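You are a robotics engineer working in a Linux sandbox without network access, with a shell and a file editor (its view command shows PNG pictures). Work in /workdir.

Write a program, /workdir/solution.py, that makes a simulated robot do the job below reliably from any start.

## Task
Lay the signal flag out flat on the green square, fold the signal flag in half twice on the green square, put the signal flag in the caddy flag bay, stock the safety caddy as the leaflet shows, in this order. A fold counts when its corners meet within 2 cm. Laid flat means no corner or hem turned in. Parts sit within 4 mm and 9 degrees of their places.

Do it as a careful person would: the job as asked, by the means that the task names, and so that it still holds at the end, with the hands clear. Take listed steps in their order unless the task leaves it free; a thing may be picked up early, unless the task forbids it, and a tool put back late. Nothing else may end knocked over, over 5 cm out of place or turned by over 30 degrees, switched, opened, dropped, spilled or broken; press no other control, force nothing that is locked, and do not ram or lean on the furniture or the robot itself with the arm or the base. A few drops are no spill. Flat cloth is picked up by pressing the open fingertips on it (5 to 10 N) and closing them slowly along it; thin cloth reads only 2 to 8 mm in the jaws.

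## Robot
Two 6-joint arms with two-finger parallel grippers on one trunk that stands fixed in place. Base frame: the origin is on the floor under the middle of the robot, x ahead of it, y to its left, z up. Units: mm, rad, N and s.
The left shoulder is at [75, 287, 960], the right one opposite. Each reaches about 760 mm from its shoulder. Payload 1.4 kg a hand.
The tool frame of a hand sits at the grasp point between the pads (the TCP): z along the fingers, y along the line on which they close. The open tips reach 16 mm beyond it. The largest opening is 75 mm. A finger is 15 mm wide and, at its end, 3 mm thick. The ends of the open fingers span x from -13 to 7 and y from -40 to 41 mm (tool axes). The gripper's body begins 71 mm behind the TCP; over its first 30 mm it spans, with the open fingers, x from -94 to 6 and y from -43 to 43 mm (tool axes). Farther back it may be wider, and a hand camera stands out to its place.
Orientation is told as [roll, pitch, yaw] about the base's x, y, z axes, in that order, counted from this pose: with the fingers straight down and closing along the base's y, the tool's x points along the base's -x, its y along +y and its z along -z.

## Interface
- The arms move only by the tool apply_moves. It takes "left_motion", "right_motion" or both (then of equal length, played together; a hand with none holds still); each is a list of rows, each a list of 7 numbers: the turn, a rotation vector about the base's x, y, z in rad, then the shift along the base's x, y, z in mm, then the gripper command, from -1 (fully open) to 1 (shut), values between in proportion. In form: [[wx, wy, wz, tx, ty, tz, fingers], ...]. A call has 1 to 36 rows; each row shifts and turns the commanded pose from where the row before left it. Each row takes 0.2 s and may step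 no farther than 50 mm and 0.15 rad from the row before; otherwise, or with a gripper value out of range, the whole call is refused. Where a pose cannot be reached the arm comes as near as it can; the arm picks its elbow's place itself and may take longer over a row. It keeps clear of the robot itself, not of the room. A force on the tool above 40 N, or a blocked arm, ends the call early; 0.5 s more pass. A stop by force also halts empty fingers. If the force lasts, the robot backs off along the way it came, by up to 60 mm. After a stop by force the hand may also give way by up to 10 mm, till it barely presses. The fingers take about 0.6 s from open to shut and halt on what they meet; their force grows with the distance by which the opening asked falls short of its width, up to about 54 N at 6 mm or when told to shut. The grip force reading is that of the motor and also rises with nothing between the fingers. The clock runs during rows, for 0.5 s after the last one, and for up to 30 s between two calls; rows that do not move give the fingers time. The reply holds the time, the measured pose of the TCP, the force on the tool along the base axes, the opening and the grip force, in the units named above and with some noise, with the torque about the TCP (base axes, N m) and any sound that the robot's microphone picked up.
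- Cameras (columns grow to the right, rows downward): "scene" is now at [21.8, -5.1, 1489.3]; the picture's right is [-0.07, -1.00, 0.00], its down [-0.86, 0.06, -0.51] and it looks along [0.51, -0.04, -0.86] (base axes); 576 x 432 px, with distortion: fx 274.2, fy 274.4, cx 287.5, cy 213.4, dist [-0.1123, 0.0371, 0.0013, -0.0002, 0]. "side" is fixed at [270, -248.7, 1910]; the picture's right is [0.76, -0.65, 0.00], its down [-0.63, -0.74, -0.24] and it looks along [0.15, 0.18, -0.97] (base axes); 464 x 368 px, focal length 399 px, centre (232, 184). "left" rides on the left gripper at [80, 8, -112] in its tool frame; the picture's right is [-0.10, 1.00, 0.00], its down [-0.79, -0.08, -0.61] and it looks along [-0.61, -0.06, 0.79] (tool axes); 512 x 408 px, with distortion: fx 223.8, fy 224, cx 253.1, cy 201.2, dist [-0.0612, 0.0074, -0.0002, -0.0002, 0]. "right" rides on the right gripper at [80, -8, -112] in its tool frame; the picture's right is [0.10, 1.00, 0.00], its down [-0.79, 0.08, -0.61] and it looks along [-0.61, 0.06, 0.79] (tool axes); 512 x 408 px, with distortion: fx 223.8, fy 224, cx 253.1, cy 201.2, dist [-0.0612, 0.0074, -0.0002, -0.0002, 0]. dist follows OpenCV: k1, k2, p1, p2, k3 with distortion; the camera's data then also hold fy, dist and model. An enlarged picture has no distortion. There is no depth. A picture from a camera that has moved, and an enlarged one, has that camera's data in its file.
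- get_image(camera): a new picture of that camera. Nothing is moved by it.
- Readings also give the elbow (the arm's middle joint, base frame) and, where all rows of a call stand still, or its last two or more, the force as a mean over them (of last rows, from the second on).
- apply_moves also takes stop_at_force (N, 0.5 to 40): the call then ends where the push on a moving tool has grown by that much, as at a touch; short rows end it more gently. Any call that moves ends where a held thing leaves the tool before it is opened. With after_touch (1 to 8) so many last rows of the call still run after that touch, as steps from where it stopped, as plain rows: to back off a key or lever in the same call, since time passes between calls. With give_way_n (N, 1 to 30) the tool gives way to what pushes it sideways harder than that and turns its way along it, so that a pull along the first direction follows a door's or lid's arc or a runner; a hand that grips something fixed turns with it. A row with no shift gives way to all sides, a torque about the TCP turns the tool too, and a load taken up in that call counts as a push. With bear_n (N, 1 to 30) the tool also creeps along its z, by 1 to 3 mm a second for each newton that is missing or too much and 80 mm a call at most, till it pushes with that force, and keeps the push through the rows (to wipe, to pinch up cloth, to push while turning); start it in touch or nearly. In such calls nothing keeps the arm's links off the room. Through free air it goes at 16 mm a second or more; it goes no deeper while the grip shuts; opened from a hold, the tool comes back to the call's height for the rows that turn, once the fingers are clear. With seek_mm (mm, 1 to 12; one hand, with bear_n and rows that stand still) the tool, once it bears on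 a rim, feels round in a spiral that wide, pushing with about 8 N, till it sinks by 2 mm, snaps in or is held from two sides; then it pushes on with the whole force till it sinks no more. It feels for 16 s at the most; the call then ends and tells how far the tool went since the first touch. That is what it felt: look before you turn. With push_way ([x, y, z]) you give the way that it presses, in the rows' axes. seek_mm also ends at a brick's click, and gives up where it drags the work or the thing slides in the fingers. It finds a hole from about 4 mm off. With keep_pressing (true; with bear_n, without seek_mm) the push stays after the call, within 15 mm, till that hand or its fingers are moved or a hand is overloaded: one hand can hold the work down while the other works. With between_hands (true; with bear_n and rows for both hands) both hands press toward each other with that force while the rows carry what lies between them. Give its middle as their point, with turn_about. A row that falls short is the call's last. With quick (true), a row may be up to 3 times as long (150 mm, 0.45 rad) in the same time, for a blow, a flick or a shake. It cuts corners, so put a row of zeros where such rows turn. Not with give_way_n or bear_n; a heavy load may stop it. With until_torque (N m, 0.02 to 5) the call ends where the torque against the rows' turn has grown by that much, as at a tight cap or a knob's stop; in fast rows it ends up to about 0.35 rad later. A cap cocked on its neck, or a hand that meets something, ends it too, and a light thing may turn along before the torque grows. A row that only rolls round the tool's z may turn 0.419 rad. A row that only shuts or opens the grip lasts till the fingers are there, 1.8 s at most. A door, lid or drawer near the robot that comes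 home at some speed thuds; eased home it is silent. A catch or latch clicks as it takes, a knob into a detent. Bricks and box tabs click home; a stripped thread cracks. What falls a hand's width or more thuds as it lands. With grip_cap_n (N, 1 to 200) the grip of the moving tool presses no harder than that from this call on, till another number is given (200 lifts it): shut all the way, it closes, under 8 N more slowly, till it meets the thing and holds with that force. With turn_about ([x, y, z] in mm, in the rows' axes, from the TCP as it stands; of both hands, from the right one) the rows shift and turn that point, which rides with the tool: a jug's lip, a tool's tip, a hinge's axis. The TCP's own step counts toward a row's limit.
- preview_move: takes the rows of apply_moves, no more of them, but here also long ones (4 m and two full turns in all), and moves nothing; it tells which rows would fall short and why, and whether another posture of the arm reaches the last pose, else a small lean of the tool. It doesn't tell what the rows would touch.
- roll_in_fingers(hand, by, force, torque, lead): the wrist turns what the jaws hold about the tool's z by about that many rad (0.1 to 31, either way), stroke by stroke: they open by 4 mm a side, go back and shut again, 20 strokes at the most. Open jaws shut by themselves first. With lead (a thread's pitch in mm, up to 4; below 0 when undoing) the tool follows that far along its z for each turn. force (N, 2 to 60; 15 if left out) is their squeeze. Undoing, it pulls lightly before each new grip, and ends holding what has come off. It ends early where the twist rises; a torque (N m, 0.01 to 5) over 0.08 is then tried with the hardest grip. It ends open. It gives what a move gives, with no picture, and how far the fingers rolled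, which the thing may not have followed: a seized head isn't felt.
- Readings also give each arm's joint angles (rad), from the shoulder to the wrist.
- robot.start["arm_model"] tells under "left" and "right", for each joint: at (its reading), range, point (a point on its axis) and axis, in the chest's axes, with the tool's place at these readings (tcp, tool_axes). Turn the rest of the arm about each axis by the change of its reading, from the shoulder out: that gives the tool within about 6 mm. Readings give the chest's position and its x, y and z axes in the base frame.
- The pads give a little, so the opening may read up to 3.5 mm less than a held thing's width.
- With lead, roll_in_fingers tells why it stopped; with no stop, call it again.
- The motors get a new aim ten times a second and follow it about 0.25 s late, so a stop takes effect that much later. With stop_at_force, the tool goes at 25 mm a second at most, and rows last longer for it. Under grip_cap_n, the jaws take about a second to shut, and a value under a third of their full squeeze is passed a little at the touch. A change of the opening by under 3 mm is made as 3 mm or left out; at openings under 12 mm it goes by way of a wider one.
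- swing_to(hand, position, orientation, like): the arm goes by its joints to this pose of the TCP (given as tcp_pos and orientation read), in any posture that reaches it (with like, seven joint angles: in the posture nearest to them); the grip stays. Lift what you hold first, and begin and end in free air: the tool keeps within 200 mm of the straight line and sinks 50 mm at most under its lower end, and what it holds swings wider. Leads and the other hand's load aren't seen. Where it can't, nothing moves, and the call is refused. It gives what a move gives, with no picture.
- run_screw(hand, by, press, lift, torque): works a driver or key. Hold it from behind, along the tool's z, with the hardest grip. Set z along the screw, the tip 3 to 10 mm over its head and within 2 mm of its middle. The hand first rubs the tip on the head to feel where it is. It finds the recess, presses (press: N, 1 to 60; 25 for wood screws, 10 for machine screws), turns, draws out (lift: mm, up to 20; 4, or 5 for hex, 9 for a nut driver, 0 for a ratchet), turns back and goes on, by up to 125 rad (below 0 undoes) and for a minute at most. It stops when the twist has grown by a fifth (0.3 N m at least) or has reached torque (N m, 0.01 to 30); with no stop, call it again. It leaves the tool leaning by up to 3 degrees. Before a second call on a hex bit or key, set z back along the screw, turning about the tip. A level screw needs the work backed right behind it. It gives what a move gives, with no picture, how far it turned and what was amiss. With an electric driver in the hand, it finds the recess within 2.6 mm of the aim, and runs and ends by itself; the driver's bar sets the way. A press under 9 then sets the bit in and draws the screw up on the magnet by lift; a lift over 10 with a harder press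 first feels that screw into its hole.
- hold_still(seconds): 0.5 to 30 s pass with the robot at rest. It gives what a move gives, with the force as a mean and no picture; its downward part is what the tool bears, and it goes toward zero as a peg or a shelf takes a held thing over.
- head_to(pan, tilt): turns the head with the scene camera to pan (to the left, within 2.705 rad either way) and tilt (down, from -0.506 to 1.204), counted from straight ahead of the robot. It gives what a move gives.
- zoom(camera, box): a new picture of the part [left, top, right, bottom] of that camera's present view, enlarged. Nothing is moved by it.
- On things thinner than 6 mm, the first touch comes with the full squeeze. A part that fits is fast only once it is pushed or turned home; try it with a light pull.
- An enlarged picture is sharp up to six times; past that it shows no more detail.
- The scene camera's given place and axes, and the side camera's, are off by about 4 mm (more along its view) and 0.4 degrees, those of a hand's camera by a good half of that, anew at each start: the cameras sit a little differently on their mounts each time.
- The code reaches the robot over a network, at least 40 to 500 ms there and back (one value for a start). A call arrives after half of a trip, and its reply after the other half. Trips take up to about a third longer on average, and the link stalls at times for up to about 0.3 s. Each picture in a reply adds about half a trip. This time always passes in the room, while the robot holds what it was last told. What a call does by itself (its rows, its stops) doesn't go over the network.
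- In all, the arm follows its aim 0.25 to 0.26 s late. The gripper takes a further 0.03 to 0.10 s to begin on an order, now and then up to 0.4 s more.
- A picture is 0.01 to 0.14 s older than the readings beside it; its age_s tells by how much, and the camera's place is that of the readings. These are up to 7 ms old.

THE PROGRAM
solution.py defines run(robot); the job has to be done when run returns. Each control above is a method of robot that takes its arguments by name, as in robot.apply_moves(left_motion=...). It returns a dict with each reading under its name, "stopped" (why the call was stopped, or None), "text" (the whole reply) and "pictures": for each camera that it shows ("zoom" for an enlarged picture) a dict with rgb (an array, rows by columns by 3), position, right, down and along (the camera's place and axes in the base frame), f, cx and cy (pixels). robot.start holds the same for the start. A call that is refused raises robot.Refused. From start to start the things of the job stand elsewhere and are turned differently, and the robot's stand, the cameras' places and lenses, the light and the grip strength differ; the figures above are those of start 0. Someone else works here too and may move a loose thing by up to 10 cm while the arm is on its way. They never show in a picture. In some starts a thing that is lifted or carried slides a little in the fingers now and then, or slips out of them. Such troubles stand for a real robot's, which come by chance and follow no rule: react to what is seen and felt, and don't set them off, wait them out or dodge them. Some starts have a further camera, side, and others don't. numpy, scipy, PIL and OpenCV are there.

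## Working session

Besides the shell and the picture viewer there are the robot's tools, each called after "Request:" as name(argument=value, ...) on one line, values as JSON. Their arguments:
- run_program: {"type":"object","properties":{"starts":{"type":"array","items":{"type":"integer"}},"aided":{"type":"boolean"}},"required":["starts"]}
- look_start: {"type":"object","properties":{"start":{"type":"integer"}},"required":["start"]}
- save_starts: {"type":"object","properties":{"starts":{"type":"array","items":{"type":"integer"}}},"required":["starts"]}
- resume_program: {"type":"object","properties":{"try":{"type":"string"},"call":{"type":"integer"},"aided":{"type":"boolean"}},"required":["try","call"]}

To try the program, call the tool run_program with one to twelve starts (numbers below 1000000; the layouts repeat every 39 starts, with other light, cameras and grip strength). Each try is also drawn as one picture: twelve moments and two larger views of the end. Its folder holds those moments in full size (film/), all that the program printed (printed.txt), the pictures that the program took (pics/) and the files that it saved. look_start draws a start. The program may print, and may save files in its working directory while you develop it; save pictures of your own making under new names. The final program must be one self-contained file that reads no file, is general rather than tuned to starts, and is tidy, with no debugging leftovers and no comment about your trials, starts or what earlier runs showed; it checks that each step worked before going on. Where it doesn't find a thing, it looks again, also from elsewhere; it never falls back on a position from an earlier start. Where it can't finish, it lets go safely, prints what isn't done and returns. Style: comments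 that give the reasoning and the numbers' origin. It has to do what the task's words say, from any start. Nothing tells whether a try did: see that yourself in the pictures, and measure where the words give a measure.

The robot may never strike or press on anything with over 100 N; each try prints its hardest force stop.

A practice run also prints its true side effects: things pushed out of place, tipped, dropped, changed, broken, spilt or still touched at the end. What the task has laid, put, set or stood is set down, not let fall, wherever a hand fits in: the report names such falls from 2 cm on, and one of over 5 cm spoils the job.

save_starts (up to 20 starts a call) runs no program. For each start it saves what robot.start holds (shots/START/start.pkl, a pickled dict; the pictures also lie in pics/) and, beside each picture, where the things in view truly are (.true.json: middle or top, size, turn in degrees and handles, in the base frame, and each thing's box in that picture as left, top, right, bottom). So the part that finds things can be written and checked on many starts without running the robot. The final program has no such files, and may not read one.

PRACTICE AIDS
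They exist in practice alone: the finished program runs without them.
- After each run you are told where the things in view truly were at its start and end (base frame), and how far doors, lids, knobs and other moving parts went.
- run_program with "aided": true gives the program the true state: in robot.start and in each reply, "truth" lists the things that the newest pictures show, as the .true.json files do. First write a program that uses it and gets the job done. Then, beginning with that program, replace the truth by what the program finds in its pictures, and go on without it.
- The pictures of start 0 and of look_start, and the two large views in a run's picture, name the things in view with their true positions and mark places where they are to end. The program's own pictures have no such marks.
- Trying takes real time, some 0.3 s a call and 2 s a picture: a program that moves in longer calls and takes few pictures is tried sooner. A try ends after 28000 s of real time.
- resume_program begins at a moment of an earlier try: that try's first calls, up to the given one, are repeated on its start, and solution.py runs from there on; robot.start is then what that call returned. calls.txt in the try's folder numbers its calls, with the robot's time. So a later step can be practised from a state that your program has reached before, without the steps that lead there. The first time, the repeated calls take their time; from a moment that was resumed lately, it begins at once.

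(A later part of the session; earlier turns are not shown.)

Request:
run_program(starts=[0,1,2,3,4,5,6,7,8,9,10,11], aided=true)

```text
start 0: the program ran to its end; ended at 947 s after 468 calls; force stops 0; side effects: signal flag on the floor; picture: runs/116_start0/film.png
truly, at the start (base frame, mm): signal flag middle [485.0, 176.0, 743.0], its own corners [[326.0, 320.0, 740.0], [334.0, 25.0, 740.0], [550.0, 239.0, 741.0], [629.0, 351.0, 740.0]], 74% lying open; green square top [485.0, 215.0, 740.0], turned -90.0 degrees; caddy flag bay top [437.0, -135.0, 744.0], turned -90.0 degrees; signal horn middle [485.0, -342.0, 804.0], turned 43.0 degrees; flashlight middle [572.0, -547.0, 797.0], turned 57.0 degrees; spare plug tube middle [487.0, -420.0, 790.0], turned -137.0 degrees; shear pin tube middle [365.0, -455.0, 775.0], turned -53.0 degrees; large bung middle [425.0, -474.0, 782.0], turned 18.0 degrees; medium bung middle [553.0, -440.0, 776.0], turned -125.0 degrees; small bung middle [420.0, -359.0, 770.0], turned -109.0 degrees; patch tub middle [360.0, -324.0, 778.0], turned -177.0 degrees; safety caddy middle [500.0, -135.0, 760.0], turned -90.0 degrees
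truly, at the end (base frame, mm): signal flag middle [294.0, 318.0, 21.0], its own corners [[422.0, 412.0, 0.0], [197.0, 385.0, 59.0], [240.0, 243.0, 28.0], [347.0, 379.0, 34.0]], 26% lying open; green square top [485.0, 215.0, 740.0], turned -90.0 degrees; caddy flag bay top [437.0, -135.0, 744.0], turned -90.0 degrees; signal horn middle [485.0, -342.0, 804.0], turned 43.0 degrees; flashlight middle [572.0, -547.0, 797.0], turned 57.0 degrees; spare plug tube middle [487.0, -420.0, 790.0], turned -137.0 degrees; shear pin tube middle [365.0, -455.0, 775.0], turned -53.0 degrees; large bung middle [425.0, -474.0, 782.0], turned 18.0 degrees; medium bung middle [553.0, -440.0, 776.0], turned -125.0 degrees; small bung middle [420.0, -359.0, 770.0], turned -109.0 degrees; patch tub middle [360.0, -324.0, 778.0], turned -177.0 degrees

start 1: the program crashed; ended at 1343 s after 715 calls; force stops 0; side effects: signal flag on the floor; picture: runs/116_start1/film.png
truly, at the start (base frame, mm): signal flag middle [489.0, 249.0, 743.0], its own corners [[344.0, 408.0, 740.0], [324.0, 111.0, 740.0], [559.0, 306.0, 741.0], [649.0, 409.0, 740.0]], 73% lying open; green square top [435.0, 265.0, 740.0], turned -90.0 degrees; caddy flag bay top [387.0, -85.0, 744.0], turned -90.0 degrees; signal horn middle [485.0, -509.0, 804.0], turned 178.0 degrees; flashlight middle [275.0, -406.0, 797.0], turned 103.0 degrees; spare plug tube middle [461.0, -387.0, 790.0], turned 80.0 degrees; shear pin tube middle [460.0, -247.0, 775.0], turned -164.0 degrees; large bung middle [327.0, -320.0, 782.0], turned -122.0 degrees; medium bung middle [579.0, -302.0, 776.0], turned 136.0 degrees; small bung middle [466.0, -294.0, 770.0], turned 91.0 degrees; patch tub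 middle [374.0, -451.0, 778.0], turned 118.0 degrees; safety caddy middle [450.0, -85.0, 760.0], turned -90.0 degrees
truly, at the end (base frame, mm): signal flag middle [264.0, 457.0, 13.0], its own corners [[384.0, 589.0, 0.0], [215.0, 462.0, 0.0], [171.0, 349.0, 0.0], [316.0, 562.0, 0.0]], 33% lying open; green square top [435.0, 265.0, 740.0], turned -90.0 degrees; caddy flag bay top [387.0, -85.0, 744.0], turned -90.0 degrees; signal horn middle [485.0, -509.0, 804.0], turned 178.0 degrees; flashlight middle [275.0, -406.0, 797.0], turned 103.0 degrees; spare plug tube middle [461.0, -387.0, 790.0], turned 80.0 degrees; shear pin tube middle [460.0, -247.0, 775.0], turned -164.0 degrees; large bung middle [327.0, -320.0, 782.0], turned -122.0 degrees; medium bung middle [579.0, -302.0, 776.0], turned 136.0 degrees; small bung middle [466.0, -294.0, 770.0], turned 91.0 degrees; patch tub middle [374.0, -451.0, 778.0], turned 118.0 degrees
Traceback (most recent call last):
  File "solution.py", line 1382, in run
    cloth_all(b)
    ~~~~~~~~~^^^
  File "solution.py", line 1370, in cloth_all
    if stage<1: flag=w.lay_flat(); mark(b,'flat')
                     ~~~~~~~~~~^^
  File "solution.py", line 1175, in lay_flat
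    self.drop_flap(flag, farther)
    ~~~~~~~~~~~~~~^^^^^^^^^^^^^^^
  File "solution.py", line 1164, in drop_flap
    self.glide([start + run * back for run in runs], [R] * len(runs), 4)
    ~~~~~~~~~~^^^^^^^^^^^^^^^^^^^^^^^^^^^^^^^^^^^^^^^^^^^^^^^^^^^^^^^^^^
  File "solution.py", line 1086, in glide
    arm.play([arm.calibration.reading(*pose) for pose in poses], **pressing(force))
    ~~~~~~~~^^^^^^^^^^^^^^^^^^^^^^^^^^^^^^^^^^^^^^^^^^^^^^^^^^^^^^^^^^^^^^^^^^^^^^^
  File "solution.py", line 512, in play
    return play({self: (poses, openings or [self.opening] * len(poses))}, **options)
  File "solution.py", line 588, in play
    reply = robot.apply_moves(**motions, **options)
  File "solution.py", line 1272, in call
    s.n+=1; r=f(**a); s.last=r
              ~^^^^^
Refused: row 1 steps farther than a row can; nothing moved

start 2: the program ran to its end; ended at 251 s after 139 calls; force stops 0; side effects: none; picture: runs/116_start2/film.png
truly, at the start (base frame, mm): signal flag middle [428.0, 57.0, 743.0], its own corners [[264.0, 194.0, 740.0], [284.0, -101.0, 740.0], [491.0, 122.0, 741.0], [566.0, 237.0, 740.0]], 74% lying open; green square top [385.0, 65.0, 740.0], turned -90.0 degrees; caddy flag bay top [337.0, -285.0, 744.0], turned -90.0 degrees; signal horn middle [250.0, -458.0, 804.0], turned -14.0 degrees; flashlight middle [541.0, -605.0, 797.0], turned -105.0 degrees; spare plug tube middle [340.0, -595.0, 790.0], turned -40.0 degrees; shear pin tube middle [330.0, -531.0, 775.0], turned -87.0 degrees; large bung middle [409.0, -502.0, 782.0], turned 150.0 degrees; medium bung middle [264.0, -550.0, 776.0], turned -42.0 degrees; small bung middle [307.0, -648.0, 770.0], turned -138.0 degrees; patch tub middle [590.0, -459.0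, 778.0], turned -33.0 degrees; safety caddy middle [400.0, -285.0, 760.0], turned -90.0 degrees
truly, at the end (base frame, mm): signal flag middle [292.0, 188.0, 748.0], its own corners [[421.0, 164.0, 741.0], [300.0, 363.0, 740.0], [266.0, 73.0, 767.0], [398.0, 67.0, 740.0]], 50% lying open; green square top [385.0, 65.0, 740.0], turned -90.0 degrees; caddy flag bay top [337.0, -285.0, 744.0], turned -90.0 degrees; signal horn middle [250.0, -458.0, 804.0], turned -14.0 degrees; flashlight middle [541.0, -605.0, 797.0], turned -105.0 degrees; spare plug tube middle [340.0, -595.0, 790.0], turned -40.0 degrees; shear pin tube middle [330.0, -531.0, 775.0], turned -87.0 degrees; large bung middle [409.0, -502.0, 782.0], turned 150.0 degrees; medium bung middle [264.0, -550.0, 776.0], turned -42.0 degrees; small bung middle [307.0, -648.0, 770.0], turned -138.0 degrees; patch tub middle [590.0, -459.0, 778.0], turned -33.0 degrees

start 3: the program ran to its end; ended at 393 s after 202 calls; force stops 0; side effects: none; picture: runs/116_start3/film.png
truly, at the start (base frame, mm): signal flag middle [406.0, 226.0, 743.0], its own corners [[251.0, 374.0, 740.0], [252.0, 78.0, 740.0], [474.0, 287.0, 741.0], [555.0, 397.0, 740.0]], 74% lying open; green square top [385.0, 165.0, 740.0], turned -90.0 degrees; caddy flag bay top [337.0, -185.0, 744.0], turned -90.0 degrees; signal horn middle [493.0, -414.0, 804.0], turned 88.0 degrees; flashlight middle [448.0, -586.0, 797.0], turned -145.0 degrees; spare plug tube middle [548.0, -353.0, 790.0], turned 94.0 degrees; shear pin tube middle [284.0, -476.0, 775.0], turned -75.0 degrees; large bung middle [541.0, -500.0, 782.0], turned 78.0 degrees; medium bung middle [476.0, -497.0, 776.0], turned 87.0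 degrees; small bung middle [401.0, -454.0, 770.0], turned -171.0 degrees; patch tub middle [411.0, -380.0, 778.0], turned 134.0 degrees; safety caddy middle [400.0, -185.0, 760.0], turned -90.0 degrees
truly, at the end (base frame, mm): signal flag middle [329.0, 356.0, 747.0], its own corners [[497.0, 471.0, 740.0], [212.0, 482.0, 740.0], [331.0, 275.0, 768.0], [382.0, 296.0, 740.0]], 48% lying open; green square top [385.0, 165.0, 740.0], turned -90.0 degrees; caddy flag bay top [337.0, -185.0, 744.0], turned -90.0 degrees; signal horn middle [493.0, -414.0, 804.0], turned 88.0 degrees; flashlight middle [448.0, -586.0, 797.0], turned -145.0 degrees; spare plug tube middle [548.0, -353.0, 790.0], turned 94.0 degrees; shear pin tube middle [284.0, -476.0, 775.0], turned -75.0 degrees; large bung middle [541.0, -500.0, 782.0], turned 78.0 degrees; medium bung middle [476.0, -497.0, 776.0], turned 87.0 degrees; small bung middle [401.0, -454.0, 770.0], turned -171.0 degrees; patch tub middle [411.0, -380.0, 778.0], turned 134.0 degrees

start 4: the program ran to its end; ended at 479 s after 256 calls; force stops 0; side effects: none; picture: runs/116_start4/film.png
truly, at the start (base frame, mm): signal flag middle [405.0, 248.0, 743.0], its own corners [[246.0, 393.0, 740.0], [254.0, 97.0, 740.0], [471.0, 311.0, 741.0], [550.0, 422.0, 740.0]], 74% lying open; green square top [385.0, 215.0, 740.0], turned -90.0 degrees; caddy flag bay top [337.0, -135.0, 744.0], turned -90.0 degrees; signal horn middle [478.0, -419.0, 804.0], turned -173.0 degrees; flashlight middle [479.0, -318.0, 797.0], turned -49.0 degrees; spare plug tube middle [236.0, -500.0, 790.0], turned 112.0 degrees; shear pin tube middle [384.0, -419.0, 775.0], turned 0.0 degrees; large bung middle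 [574.0, -480.0, 782.0], turned -177.0 degrees; medium bung middle [289.0, -308.0, 776.0], turned 157.0 degrees; small bung middle [307.0, -451.0, 770.0], turned -119.0 degrees; patch tub middle [355.0, -307.0, 778.0], turned 51.0 degrees; safety caddy middle [400.0, -135.0, 760.0], turned -90.0 degrees
truly, at the end (base frame, mm): signal flag middle [336.0, 351.0, 748.0], its own corners [[513.0, 422.0, 764.0], [250.0, 501.0, 740.0], [346.0, 314.0, 773.0], [414.0, 281.0, 740.0]], 50% lying open; green square top [385.0, 215.0, 740.0], turned -90.0 degrees; caddy flag bay top [337.0, -135.0, 744.0], turned -90.0 degrees; signal horn middle [478.0, -419.0, 804.0], turned -173.0 degrees; flashlight middle [479.0, -318.0, 797.0], turned -49.0 degrees; spare plug tube middle [236.0, -500.0, 790.0], turned 112.0 degrees; shear pin tube middle [384.0, -419.0, 775.0], turned 0.0 degrees; large bung middle [574.0, -480.0, 782.0], turned -177.0 degrees; medium bung middle [289.0, -308.0, 776.0], turned 157.0 degrees; small bung middle [307.0, -451.0, 770.0], turned -119.0 degrees; patch tub middle [355.0, -307.0, 778.0], turned 51.0 degrees

start 5: the program ran to its end; ended at 331 s after 170 calls; force stops 0; side effects: none; picture: runs/116_start5/film.png
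truly, at the start (base frame, mm): signal flag middle [524.0, 188.0, 743.0], its own corners [[407.0, 367.0, 740.0], [340.0, 80.0, 740.0], [604.0, 232.0, 741.0], [708.0, 321.0, 740.0]], 74% lying open; green square top [485.0, 165.0, 740.0], turned -90.0 degrees; caddy flag bay top [437.0, -185.0, 744.0], turned -90.0 degrees; signal horn middle [344.0, -497.0, 804.0], turned -89.0 degrees; flashlight middle [675.0, -384.0, 797.0], turned -139.0 degrees; spare plug tube middle [553.0, -406.0, 790.0], turned -67.0 degrees; shear pin tube middle [603.0, -505.0, 775.0], turned 167.0 degrees; large bung middle [472.0, -405.0, 782.0], turned -118.0 degrees; medium bung middle [529.0, -502.0, 776.0], turned 10.0 degrees; small bung middle [347.0, -372.0, 770.0], turned 57.0 degrees; patch tub middle [699.0, -532.0, 778.0], turned 63.0 degrees; safety caddy middle [500.0, -185.0, 760.0], turned -90.0 degrees
truly, at the end (base frame, mm): signal flag middle [297.0, 329.0, 686.0], its own corners [[328.0, 459.0, 740.0], [235.0, 420.0, 560.0], [289.0, 222.0, 510.0], [421.0, 205.0, 740.0]], 31% lying open; green square top [485.0, 165.0, 740.0], turned -90.0 degrees; caddy flag bay top [437.0, -185.0, 744.0], turned -90.0 degrees; signal horn middle [344.0, -497.0, 804.0], turned -89.0 degrees; flashlight middle [675.0, -384.0, 797.0], turned -139.0 degrees; spare plug tube middle [553.0, -406.0, 790.0], turned -67.0 degrees; shear pin tube middle [603.0, -505.0, 775.0], turned 167.0 degrees; large bung middle [472.0, -405.0, 782.0], turned -118.0 degrees; medium bung middle [529.0, -502.0, 776.0], turned 10.0 degrees; small bung middle [347.0, -372.0, 770.0], turned 57.0 degrees; patch tub middle [699.0, -532.0, 778.0], turned 63.0 degrees

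start 6: the program ran to its end; ended at 237 s after 141 calls; force stops 0; side effects: none; picture: runs/116_start6/film.png
truly, at the start (base frame, mm): signal flag middle [449.0, 106.0, 743.0], its own corners [[302.0, 263.0, 740.0], [287.0, -33.0, 740.0], [520.0, 163.0, 741.0], [607.0, 268.0, 740.0]], 74% lying open; green square top [435.0, 115.0, 740.0], turned -90.0 degrees; caddy flag bay top [387.0, -235.0, 744.0], turned -90.0 degrees; signal horn middle [546.0, -601.0, 804.0], turned 3.0 degrees; flashlight middle [245.0, -379.0, 797.0], turned -29.0 degrees; spare plug tube middle [536.0, -460.0, 790.0], turned -33.0 degrees; shear pin tube middle [303.0, -458.0, 775.0], turned -100.0 degrees; large bung middle [566.0, -530.0, 782.0], turned 43.0 degrees; medium bung middle [330.0, -405.0, 776.0], turned -78.0 degrees; small bung middle [456.0, -439.0, 770.0], turned 122.0 degrees; patch tub middle [369.0, -501.0, 778.0], turned 18.0 degrees; safety caddy middle [450.0, -235.0, 760.0], turned -90.0 degrees
truly, at the end (base frame, mm): signal flag middle [273.0, 208.0, 728.0], its own corners [[412.0, 200.0, 740.0], [348.0, 339.0, 740.0], [200.0, 128.0, 661.0], [318.0, 30.0, 749.0]], 42% lying open; green square top [435.0, 115.0, 740.0], turned -90.0 degrees; caddy flag bay top [387.0, -235.0, 744.0], turned -90.0 degrees; signal horn middle [546.0, -601.0, 804.0], turned 3.0 degrees; flashlight middle [245.0, -379.0, 797.0], turned -29.0 degrees; spare plug tube middle [536.0, -460.0, 790.0], turned -33.0 degrees; shear pin tube middle [303.0, -458.0, 775.0], turned -100.0 degrees; large bung middle [566.0, -530.0, 782.0], turned 43.0 degrees; medium bung middle [330.0, -405.0, 776.0], turned -78.0 degrees; small bung middle [456.0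, -439.0, 770.0], turned 122.0 degrees; patch tub middle [369.0, -501.0, 778.0], turned 18.0 degrees

start 7: the program ran to its end; ended at 205 s after 111 calls; force stops 0; side effects: none; picture: runs/116_start7/film.png
truly, at the start (base frame, mm): signal flag middle [488.0, 92.0, 743.0], its own corners [[359.0, 263.0, 740.0], [312.0, -29.0, 740.0], [565.0, 141.0, 741.0], [663.0, 236.0, 740.0]], 73% lying open; green square top [485.0, 65.0, 740.0], turned -90.0 degrees; caddy flag bay top [437.0, -285.0, 744.0], turned -90.0 degrees; signal horn middle [487.0, -545.0, 804.0], turned 176.0 degrees; flashlight middle [694.0, -443.0, 797.0], turned -169.0 degrees; spare plug tube middle [342.0, -532.0, 790.0], turned 60.0 degrees; shear pin tube middle [525.0, -719.0, 775.0], turned 115.0 degrees; large bung middle [433.0, -471.0, 782.0], turned -46.0 degrees; medium bung middle [572.0, -475.0, 776.0], turned -57.0 degrees; small bung middle [466.0, -609.0, 770.0], turned 148.0 degrees; patch tub middle [586.0, -557.0, 778.0], turned 58.0 degrees
truly, at the end (base frame, mm): signal flag middle [431.0, 219.0, 747.0], its own corners [[589.0, 136.0, 748.0], [499.0, 401.0, 741.0], [391.0, 132.0, 743.0], [458.0, 46.0, 740.0]], 58% lying open; green square top [485.0, 65.0, 740.0], turned -90.0 degrees; caddy flag bay top [437.0, -285.0, 744.0], turned -90.0 degrees; signal horn middle [487.0, -545.0, 804.0], turned 176.0 degrees; flashlight middle [694.0, -443.0, 797.0], turned -169.0 degrees; spare plug tube middle [342.0, -532.0, 790.0], turned 60.0 degrees; shear pin tube middle [525.0, -719.0, 775.0], turned 115.0 degrees; large bung middle [433.0, -471.0, 782.0], turned -46.0 degrees; medium bung middle [572.0, -475.0, 776.0], turned -57.0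 degrees; small bung middle [466.0, -609.0, 770.0], turned 148.0 degrees; patch tub middle [586.0, -557.0, 778.0], turned 58.0 degrees

start 8: the program ran to its end; ended at 1186 s after 624 calls; force stops 0; side effects: none; picture: runs/116_start8/film.png
truly, at the start (base frame, mm): signal flag middle [432.0, 244.0, 743.0], its own corners [[259.0, 370.0, 740.0], [298.0, 78.0, 740.0], [492.0, 313.0, 741.0], [557.0, 432.0, 740.0]], 74% lying open; green square top [435.0, 265.0, 740.0], turned -90.0 degrees; caddy flag bay top [387.0, -85.0, 744.0], turned -90.0 degrees; signal horn middle [760.0, -279.0, 804.0], turned 140.0 degrees; flashlight middle [442.0, -398.0, 797.0], turned 173.0 degrees; spare plug tube middle [348.0, -430.0, 790.0], turned -127.0 degrees; shear pin tube middle [545.0, -348.0, 775.0], turned 41.0 degrees; large bung middle [366.0, -329.0, 782.0], turned 138.0 degrees; medium bung middle [458.0, -341.0, 776.0], turned -82.0 degrees; small bung middle [294.0, -288.0, 770.0], turned 55.0 degrees; patch tub middle [295.0, -370.0, 778.0], turned 179.0 degrees; safety caddy middle [450.0, -85.0, 760.0], turned -90.0 degrees
truly, at the end (base frame, mm): signal flag middle [483.0, 364.0, 743.0], its own corners [[656.0, 519.0, 740.0], [338.0, 478.0, 797.0], [362.0, 264.0, 740.0], [664.0, 214.0, 740.0]], 82% lying open; green square top [435.0, 265.0, 740.0], turned -90.0 degrees; caddy flag bay top [387.0, -85.0, 744.0], turned -90.0 degrees; signal horn middle [760.0, -279.0, 804.0], turned 140.0 degrees; flashlight middle [442.0, -398.0, 797.0], turned 173.0 degrees; spare plug tube middle [348.0, -430.0, 790.0], turned -127.0 degrees; shear pin tube middle [545.0, -348.0, 775.0], turned 41.0 degrees; large bung middle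 [366.0, -329.0, 782.0], turned 138.0 degrees; medium bung middle [458.0, -341.0, 776.0], turned -82.0 degrees; small bung middle [294.0, -288.0, 770.0], turned 55.0 degrees; patch tub middle [295.0, -370.0, 778.0], turned 179.0 degrees

start 9: the program ran to its end; ended at 1176 s after 656 calls; force stops 0; side effects: none; picture: runs/116_start9/film.png
truly, at the start (base frame, mm): signal flag middle [480.0, 224.0, 743.0], its own corners [[330.0, 377.0, 740.0], [321.0, 81.0, 740.0], [550.0, 282.0, 741.0], [635.0, 389.0, 740.0]], 74% lying open; green square top [435.0, 215.0, 740.0], turned -90.0 degrees; caddy flag bay top [387.0, -135.0, 744.0], turned -90.0 degrees; signal horn middle [344.0, -391.0, 804.0], turned 115.0 degrees; flashlight middle [591.0, -375.0, 797.0], turned -27.0 degrees; spare plug tube middle [465.0, -376.0, 790.0], turned -173.0 degrees; shear pin tube middle [260.0, -338.0, 775.0], turned 173.0 degrees; large bung middle [388.0, -304.0, 782.0], turned -103.0 degrees; medium bung middle [588.0, -483.0, 776.0], turned -137.0 degrees; small bung middle [331.0, -307.0, 770.0], turned 122.0 degrees; patch tub middle [486.0, -307.0, 778.0], turned 159.0 degrees; safety caddy middle [450.0, -135.0, 760.0], turned -90.0 degrees
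truly, at the end (base frame, mm): signal flag middle [285.0, 244.0, 708.0], its own corners [[432.0, 395.0, 740.0], [221.0, 365.0, 583.0], [223.0, 171.0, 604.0], [427.0, 90.0, 740.0]], 57% lying open; green square top [435.0, 215.0, 740.0], turned -90.0 degrees; caddy flag bay top [387.0, -135.0, 744.0], turned -90.0 degrees; signal horn middle [344.0, -391.0, 804.0], turned 115.0 degrees; flashlight middle [591.0, -375.0, 797.0], turned -27.0 degrees; spare plug tube middle [465.0, -376.0, 790.0], turned -173.0 degrees; shear pin tube middle [260.0, -338.0, 775.0], turned 173.0 degrees; large bung middle [388.0, -304.0, 782.0], turned -103.0 degrees; medium bung middle [588.0, -483.0, 776.0], turned -137.0 degrees; small bung middle [331.0, -307.0, 770.0], turned 122.0 degrees; patch tub middle [486.0, -307.0, 778.0], turned 159.0 degrees

start 10: the program crashed; ended at 1193 s after 589 calls; force stops 0; side effects: signal flag on the floor; picture: runs/116_start10/film.png
truly, at the start (base frame, mm): signal flag middle [473.0, 227.0, 743.0], its own corners [[319.0, 375.0, 740.0], [318.0, 80.0, 740.0], [541.0, 288.0, 741.0], [624.0, 396.0, 740.0]], 73% lying open; green square top [435.0, 165.0, 740.0], turned -90.0 degrees; caddy flag bay top [387.0, -185.0, 744.0], turned -90.0 degrees; signal horn middle [525.0, -440.0, 804.0], turned 0.0 degrees; flashlight middle [356.0, -448.0, 797.0], turned 126.0 degrees; spare plug tube middle [431.0, -448.0, 790.0], turned 119.0 degrees; shear pin tube middle [318.0, -338.0, 775.0], turned -179.0 degrees; large bung middle [446.0, -568.0, 782.0], turned -8.0 degrees; medium bung middle [274.0, -394.0, 776.0], turned -152.0 degrees; small bung middle [475.0, -355.0, 770.0], turned -168.0 degrees; patch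 tub middle [551.0, -362.0, 778.0], turned 156.0 degrees; safety caddy middle [450.0, -185.0, 760.0], turned -90.0 degrees
truly, at the end (base frame, mm): signal flag middle [287.0, 248.0, 21.0], its own corners [[398.0, 232.0, 56.0], [183.0, 361.0, 0.0], [377.0, 235.0, 0.0], [243.0, 91.0, 0.0]], 32% lying open; green square top [435.0, 165.0, 740.0], turned -90.0 degrees; caddy flag bay top [387.0, -185.0, 744.0], turned -90.0 degrees; signal horn middle [525.0, -440.0, 804.0], turned 0.0 degrees; flashlight middle [356.0, -448.0, 797.0], turned 126.0 degrees; spare plug tube middle [431.0, -448.0, 790.0], turned 119.0 degrees; shear pin tube middle [318.0, -338.0, 775.0], turned -179.0 degrees; large bung middle [446.0, -568.0, 782.0], turned -8.0 degrees; medium bung middle [274.0, -394.0, 776.0], turned -152.0 degrees; small bung middle [475.0, -355.0, 770.0], turned -168.0 degrees; patch tub middle [551.0, -362.0, 778.0], turned 156.0 degrees
Traceback (most recent call last):
  File "solution.py", line 1382, in run
    cloth_all(b)
    ~~~~~~~~~^^^
  File "solution.py", line 1370, in cloth_all
    if stage<1: flag=w.lay_flat(); mark(b,'flat')
                     ~~~~~~~~~~^^
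  File "solution.py", line 1175, in lay_flat
    self.drop_flap(flag, farther)
    ~~~~~~~~~~~~~~^^^^^^^^^^^^^^^
  File "solution.py", line 1164, in drop_flap
    self.glide([start + run * back for run in runs], [R] * len(runs), 4)
    ~~~~~~~~~~^^^^^^^^^^^^^^^^^^^^^^^^^^^^^^^^^^^^^^^^^^^^^^^^^^^^^^^^^^
  File "solution.py", line 1086, in glide
    arm.play([arm.calibration.reading(*pose) for pose in poses], **pressing(force))
    ~~~~~~~~^^^^^^^^^^^^^^^^^^^^^^^^^^^^^^^^^^^^^^^^^^^^^^^^^^^^^^^^^^^^^^^^^^^^^^^
  File "solution.py", line 512, in play
    return play({self: (poses, openings or [self.opening] * len(poses))}, **options)
  File "solution.py", line 588, in play
    reply = robot.apply_moves(**motions, **options)
  File "solution.py", line 1272, in call
    s.n+=1; r=f(**a); s.last=r
              ~^^^^^
Refused: row 1 steps farther than a row can; nothing moved

start 11: the program crashed; ended at 1254 s after 660 calls; force stops 0; side effects: signal flag is still touched; picture: runs/116_start11/film.png
truly, at the start (base frame, mm): signal flag middle [449.0, 167.0, 743.0], its own corners [[329.0, 345.0, 740.0], [266.0, 57.0, 740.0], [529.0, 211.0, 741.0], [631.0, 302.0, 740.0]], 74% lying open; green square top [385.0, 165.0, 740.0], turned -90.0 degrees; caddy flag bay top [337.0, -185.0, 744.0], turned -90.0 degrees; signal horn middle [652.0, -438.0, 804.0], turned -76.0 degrees; flashlight middle [303.0, -545.0, 797.0], turned 157.0 degrees; spare plug tube middle [480.0, -347.0, 790.0], turned -63.0 degrees; shear pin tube middle [485.0, -452.0, 775.0], turned 175.0 degrees; large bung middle [409.0, -369.0, 782.0], turned -14.0 degrees; medium bung middle [535.0, -413.0, 776.0], turned -122.0 degrees; small bung middle [323.0, -487.0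, 770.0], turned 9.0 degrees; patch tub middle [228.0, -357.0, 778.0], turned -52.0 degrees; safety caddy middle [400.0, -185.0, 760.0], turned -90.0 degrees
truly, at the end (base frame, mm): signal flag middle [208.0, 254.0, 680.0], its own corners [[319.0, 414.0, 740.0], [176.0, 348.0, 510.0], [173.0, 127.0, 584.0], [338.0, 124.0, 740.0]], 43% lying open; green square top [385.0, 165.0, 740.0], turned -90.0 degrees; caddy flag bay top [337.0, -185.0, 744.0], turned -90.0 degrees; signal horn middle [652.0, -438.0, 804.0], turned -76.0 degrees; flashlight middle [303.0, -545.0, 797.0], turned 157.0 degrees; spare plug tube middle [480.0, -347.0, 790.0], turned -63.0 degrees; shear pin tube middle [485.0, -452.0, 775.0], turned 175.0 degrees; large bung middle [409.0, -369.0, 782.0], turned -14.0 degrees; medium bung middle [535.0, -413.0, 776.0], turned -122.0 degrees; small bung middle [323.0, -487.0, 770.0], turned 9.0 degrees; patch tub middle [228.0, -357.0, 778.0], turned -52.0 degrees
Traceback (most recent call last):
  File "solution.py", line 1382, in run
    cloth_all(b)
    ~~~~~~~~~^^^
  File "solution.py", line 1370, in cloth_all
    if stage<1: flag=w.lay_flat(); mark(b,'flat')
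                     ~~~~~~~~~~^^
  File "solution.py", line 1175, in lay_flat
    self.drop_flap(flag, farther)
    ~~~~~~~~~~~~~~^^^^^^^^^^^^^^^
  File "solution.py", line 1164, in drop_flap
    self.glide([start + run * back for run in runs], [R] * len(runs), 4)
    ~~~~~~~~~~^^^^^^^^^^^^^^^^^^^^^^^^^^^^^^^^^^^^^^^^^^^^^^^^^^^^^^^^^^
  File "solution.py", line 1086, in glide
    arm.play([arm.calibration.reading(*pose) for pose in poses], **pressing(force))
    ~~~~~~~~^^^^^^^^^^^^^^^^^^^^^^^^^^^^^^^^^^^^^^^^^^^^^^^^^^^^^^^^^^^^^^^^^^^^^^^
  File "solution.py", line 512, in play
    return play({self: (poses, openings or [self.opening] * len(poses))}, **options)
  File "solution.py", line 588, in play
    reply = robot.apply_moves(**motions, **options)
  File "solution.py", line 1272, in call
    s.n+=1; r=f(**a); s.last=r
              ~^^^^^
Refused: row 1 steps farther than a row can; nothing moved
```

```bash
cd /workdir; for s in 2 3 6 7; do echo "== $s"; grep -v -e ' sight ' -e 'MARK $' runs/116_start$s/log.txt | cut -c1-200; done
```

```text
== 2
  83 #57 start 2
  83 #57 MARK ready
  87 #61 SPREAD [443.  30.   8.] reach [324, 292, 266, 244, 232]  err [0.2 0.9 0.1] | 264,195,0 286,-99,0 492,124,1 566,240,0 top 28 open 0.74
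  87 #61 tow [-119.7    68.71] [314.59  80.53] [567.58 307.55] [499.44 187.53 -89.74] 0.0
 102 #66 down [-0.62 -0.75  2.07] [-0.5   0.78  6.02]
 218 #70 glided [-3.8   1.11 -0.02] [-4.6  0.   4.4]
 231 #74 SPREAD [500. 194. -86.] reach [314, 280, 254, 234, 220]  err [1.1 0.1 0.1] | 679,358,0 385,359,0 591,135,1 699,54,0 top 28 open 0.74
 268 #83    stroke 50 12 679,358,0 404,360,0 565,101,1 699,54,0 top 27 open 0.76 Bw 274 Cw 130
 296 #92    stroke 0 10 679,358,0 399,358,1 558,98,1 698,54,0 top 32 open 0.76 Bw 279 Cw 137
 338 #101    stroke 70 8 676,340,0 409,359,0 503,70,1 671,35,0 top 26 open 0.78 Bw 267 Cw 168
 346 #104 SPREAD [484. 191. -91.] reach [312, 294, 280, 266, 260]  err [ 1.3  0.6 -0.1] | 676,340,0 409,359,0 504,70,1 671,35,0 top 27 open 0.78
 402 #113    stroke -20 3 573,345,0 299,357,0 410,84,1 576,44,0 top 26 open 0.78 Bw 273 Cw 165
 448 #122    stroke 70 3 530,248,0 291,369,0 333,80,25 451,43,0 top 33 open 0.61 Bw 266 Cw 123
 503 #131    stroke 30 3 419,166,0 299,365,0 268,74,27 398,70,0 top 44 open 0.50 Bw 160 Cw 127
 519 #139 FAILED the flag was not found
== 3
  76 #57 start 3
  76 #57 MARK ready
  81 #61 SPREAD [422. 195.   5.] reach [320, 286, 262, 240, 228]  err [2.2 3.1 0.1] | 253,370,0 255,74,0 476,284,1 557,394,0 top 29 open 0.74
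  81 #61 tow [-111.79   91.39] [303.54 277.59] [590.85 433.77] [499.68 321.8  -89.89] 0.0
  97 #66 down [-2.53  0.57  2.24] [1.16 0.28 4.41]
 202 #69 glided [-3.36  3.01  2.35] [-5.  -0.7  2.7]
 218 #73 SPREAD [497. 323. -88.] reach [312, 278, 254, 232, 218]  err [2.5 2.1 0.1] | 681,478,0 390,493,0 584,257,1 689,173,0 top 27 open 0.73
 260 #82    stroke 20 6 678,475,0 400,490,0 554,254,1 681,170,0 top 34 open 0.76 Bw 277 Cw 126
 304 #91    stroke 90 6 677,455,0 404,503,0 492,212,1 642,152,0 top 30 open 0.77 Bw 276 Cw 156
 353 #100    stroke 50 6 672,429,0 414,505,0 454,203,2 610,141,0 top 23 open 0.77 Bw 268 Cw 165
 362 #103 SPREAD [ 455.  328. -102.] reach [308, 292, 276, 266, 258]  err [ 0.   2.9 -0.1] | 672,429,0 414,505,0 454,203,2 610,141,0 top 23 open 0.77
 362 #103 tow [ 10.23 149.54] [598.71 286.31] [619.2 331.8] [469.64 341.73 -89.89] 0.0
 379 #108 down [0.02 0.03 3.75] [ 1.01 -0.04  7.77]
 396 #109 glided [ 3.43 -3.62  4.48] [-5.5 -1.5  2.6]
 409 #113 SPREAD [473. 338. -92.] reach [308, 290, 274, 262, 256]  err [-0.8  2.7 -0.3] | 669,476,0 402,506,0 497,216,1 660,183,0 top 23 open 0.76
 463 #122    stroke -40 3 535,495,0 254,499,0 409,253,1 573,259,0 top 38 open 0.70 Bw 276 Cw 162
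 516 #131    stroke 30 3 502,406,0 248,521,0 321,253,34 424,224,0 top 44 open 0.56 Bw 279 Cw 106
 564 #140    stroke 100 3 503,405,0 250,524,0 314,253,39 343,224,0 top 43 open 0.54 Bw 268 Cw 40
 579 #143 SPREAD [ 259.  395. -128.] reach [180, 294, 234, 156, 88]  err [-21.5 -45.2   3.7] | 503,405,0 251,524,0 314,253,39 345,224,0 top 43 open 0.55
 579 #143 tow [-17.52 109.88] [357.15 342.06] [579.44 379.47] [469.6  361.73 -89.89] 0.0
 603 #148 down [-0.87 -1.19  2.07] [0.52 0.08 6.85]
 678 #150 glided [-2.94 -0.97  2.93] [-2.8 -0.5  3.2]
 696 #154 SPREAD [460. 357. -85.] reach [198, 280, 244, 182, 108]  err [ 23.9 -49.8   8. ] | 633,528,0 360,475,0 549,272,37 621,267,0 top 47 open 0.60
 701 #158 SPREAD [459. 355. -85.] reach [198, 280, 242, 182, 104]  err [ 22.2 -51.3   7.8] | 633,528,0 360,475,0 549,272,37 621,267,0 top 47 open 0.60
 707 #162 SPREAD [463. 358. -85.] reach [200, 282, 244, 184, 108]  err [ 26.1 -48.2   8.1] | 633,528,0 360,475,0 549,272,37 621,267,0 top 47 open 0.60
 776 #171    stroke -40 3 495,532,0 217,446,0 440,291,37 520,308,0 top 45 open 0.57 Bw 285 Cw 81
 845 #180    stroke 30 3 499,468,0 214,478,0 333,271,28 384,293,0 top 45 open 0.48 Bw 244 Cw 31
 861 #189    stroke 100 3 499,468,0 214,478,0 333,271,28 384,293,0 top 45 open 0.48 Bw 244 Cw 31
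 869 #194 SPREAD [ 302.  481. -159.] reach [96, 174, 192, 220, 26]  err [ 19.5  -3.7 -36.1] | 499,468,0 214,478,0 333,271,28 384,293,0 top 45 open 0.48
 874 #198 SPREAD [ 302.  482. -161.] reach [94, 174, 190, 216, 26]  err [ 19.2  -2.6 -37.6] | 499,468,0 214,478,0 333,271,28 384,293,0 top 45 open 0.48
 879 #202 SPREAD [ 304.  486. -161.] reach [96, 174, 190, 216, 26]  err [ 21.9   1.2 -37.9] | 499,468,0 214,478,0 333,271,28 384,293,0 top 45 open 0.48
 879 #202 FAILED the flag was not found
== 6
  78 #57 start 6
  78 #57 MARK ready
  82 #61 SPREAD [458.  73.   2.] reach [324, 288, 264, 242, 230]  err [3.4 0.2 0.2] | 298,259,0 285,-37,0 517,161,1 603,267,0 top 29 open 0.74
  82 #61 tow [-119.22   87.16] [336.73 156.71] [615.68 312.99] [529.41 193.14 -89.58] 0.0
  97 #66 down [-0.6   0.01  1.29] [0.61 0.29 6.41]
 204 #69 glided [-3.6   2.64  2.84] [2.8 0.8 6.7]
 216 #73 SPREAD [531. 194. -87.] reach [310, 278, 254, 234, 218]  err [ 3.4  0.1 -0.1] | 709,356,0 418,363,0 619,134,1 726,53,0 top 28 open 0.73
 252 #82    stroke 50 12 709,355,0 434,362,0 579,94,1 723,51,0 top 32 open 0.76 Bw 274 Cw 142
 279 #91    stroke 0 10 709,355,0 429,360,0 573,92,1 723,51,0 top 32 open 0.77 Bw 279 Cw 148
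 313 #100    stroke 70 8 688,339,0 426,361,0 502,69,1 680,34,0 top 20 open 0.79 Bw 262 Cw 178
 318 #103 SPREAD [497. 192. -92.] reach [308, 296, 284, 278, 270]  err [ 3.7 -0.  -0. ] | 688,339,0 426,361,0 502,69,1 680,34,0 top 20 open 0.79
 366 #112    stroke -20 3 601,315,0 338,368,0 391,77,1 566,26,0 top 21 open 0.77 Bw 267 Cw 179
 406 #121    stroke 70 3 526,209,0 322,381,1 268,90,1 423,25,0 top 30 open 0.68 Bw 262 Cw 166
 453 #130    stroke 30 3 404,201,0 341,343,1 199,120,-67 317,28,9 top 37 open 0.42 Bw 120 Cw 146
 473 #133 SPREAD [ 200.  240. -117.] reach [120, 202, 176, 152, 116]  err [ 5.5 37.   1. ] | 408,197,0 343,336,0 197,124,-79 316,27,9 top 35 open 0.42
 476 #137 SPREAD [ 201.  243. -119.] reach [118, 204, 178, 158, 118]  err [ 6.1 40.6 -0. ] | 408,197,0 343,336,0 197,124,-79 316,27,9 top 35 open 0.42
 480 #141 SPREAD [ 204.  241. -119.] reach [114, 204, 178, 152, 116]  err [ 9.7 38.5 -0.1] | 408,197,0 343,336,0 197,124,-79 316,27,9 top 35 open 0.42
 480 #141 FAILED the flag was not found
== 7
  82 #57 start 7
  83 #57 MARK ready
  87 #61 SPREAD [496.  61.  -5.] reach [322, 288, 264, 242, 230]  err [1.2 1.3 0.2] | 360,263,0 312,-29,0 566,141,1 664,235,0 top 29 open 0.73
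  87 #61 tow [-107.72   62.56] [393.94 132.66] [628.66 332.14] [565.82 224.58 -90.15] 0.0
 103 #66 down [0.7  0.1  1.95] [ 1.44 -0.08  7.08]
 195 #69 glided [-2.31  1.37  3.44] [-5.4 -1.1  2.9]
 206 #73 SPREAD [564. 226. -91.] reach [312, 280, 254, 232, 218]  err [1.6 0.7 0. ] | 755,375,0 463,400,0 650,158,1 750,70,0 top 28 open 0.73
 256 #82    stroke 20 6 728,360,0 449,404,0 579,146,1 700,60,0 top 32 open 0.75 Bw 281 Cw 129
 303 #91    stroke 90 6 691,244,1 474,429,0 452,137,13 534,30,0 top 28 open 0.70 Bw 283 Cw 130
 360 #100    stroke 50 6 590,136,8 500,401,1 392,132,3 458,47,0 top 31 open 0.58 Bw 269 Cw 107
 372 #103 SPREAD [ 384.  274. -139.] reach [232, 224, 204, 196, 172]  err [-32.5  25.5   7.1] | 590,136,8 500,401,1 392,132,3 458,46,0 top 31 open 0.58
 376 #107 SPREAD [ 384.  273. -138.] reach [230, 224, 202, 198, 176]  err [-32.9  25.1   7.7] | 590,136,8 500,401,1 392,132,3 458,46,0 top 31 open 0.58
 380 #111 SPREAD [ 382.  274. -138.] reach [228, 222, 204, 196, 176]  err [-34.3  26.1   7.8] | 590,136,8 500,401,1 392,132,3 458,46,0 top 31 open 0.58
 380 #111 FAILED the flag was not found
```

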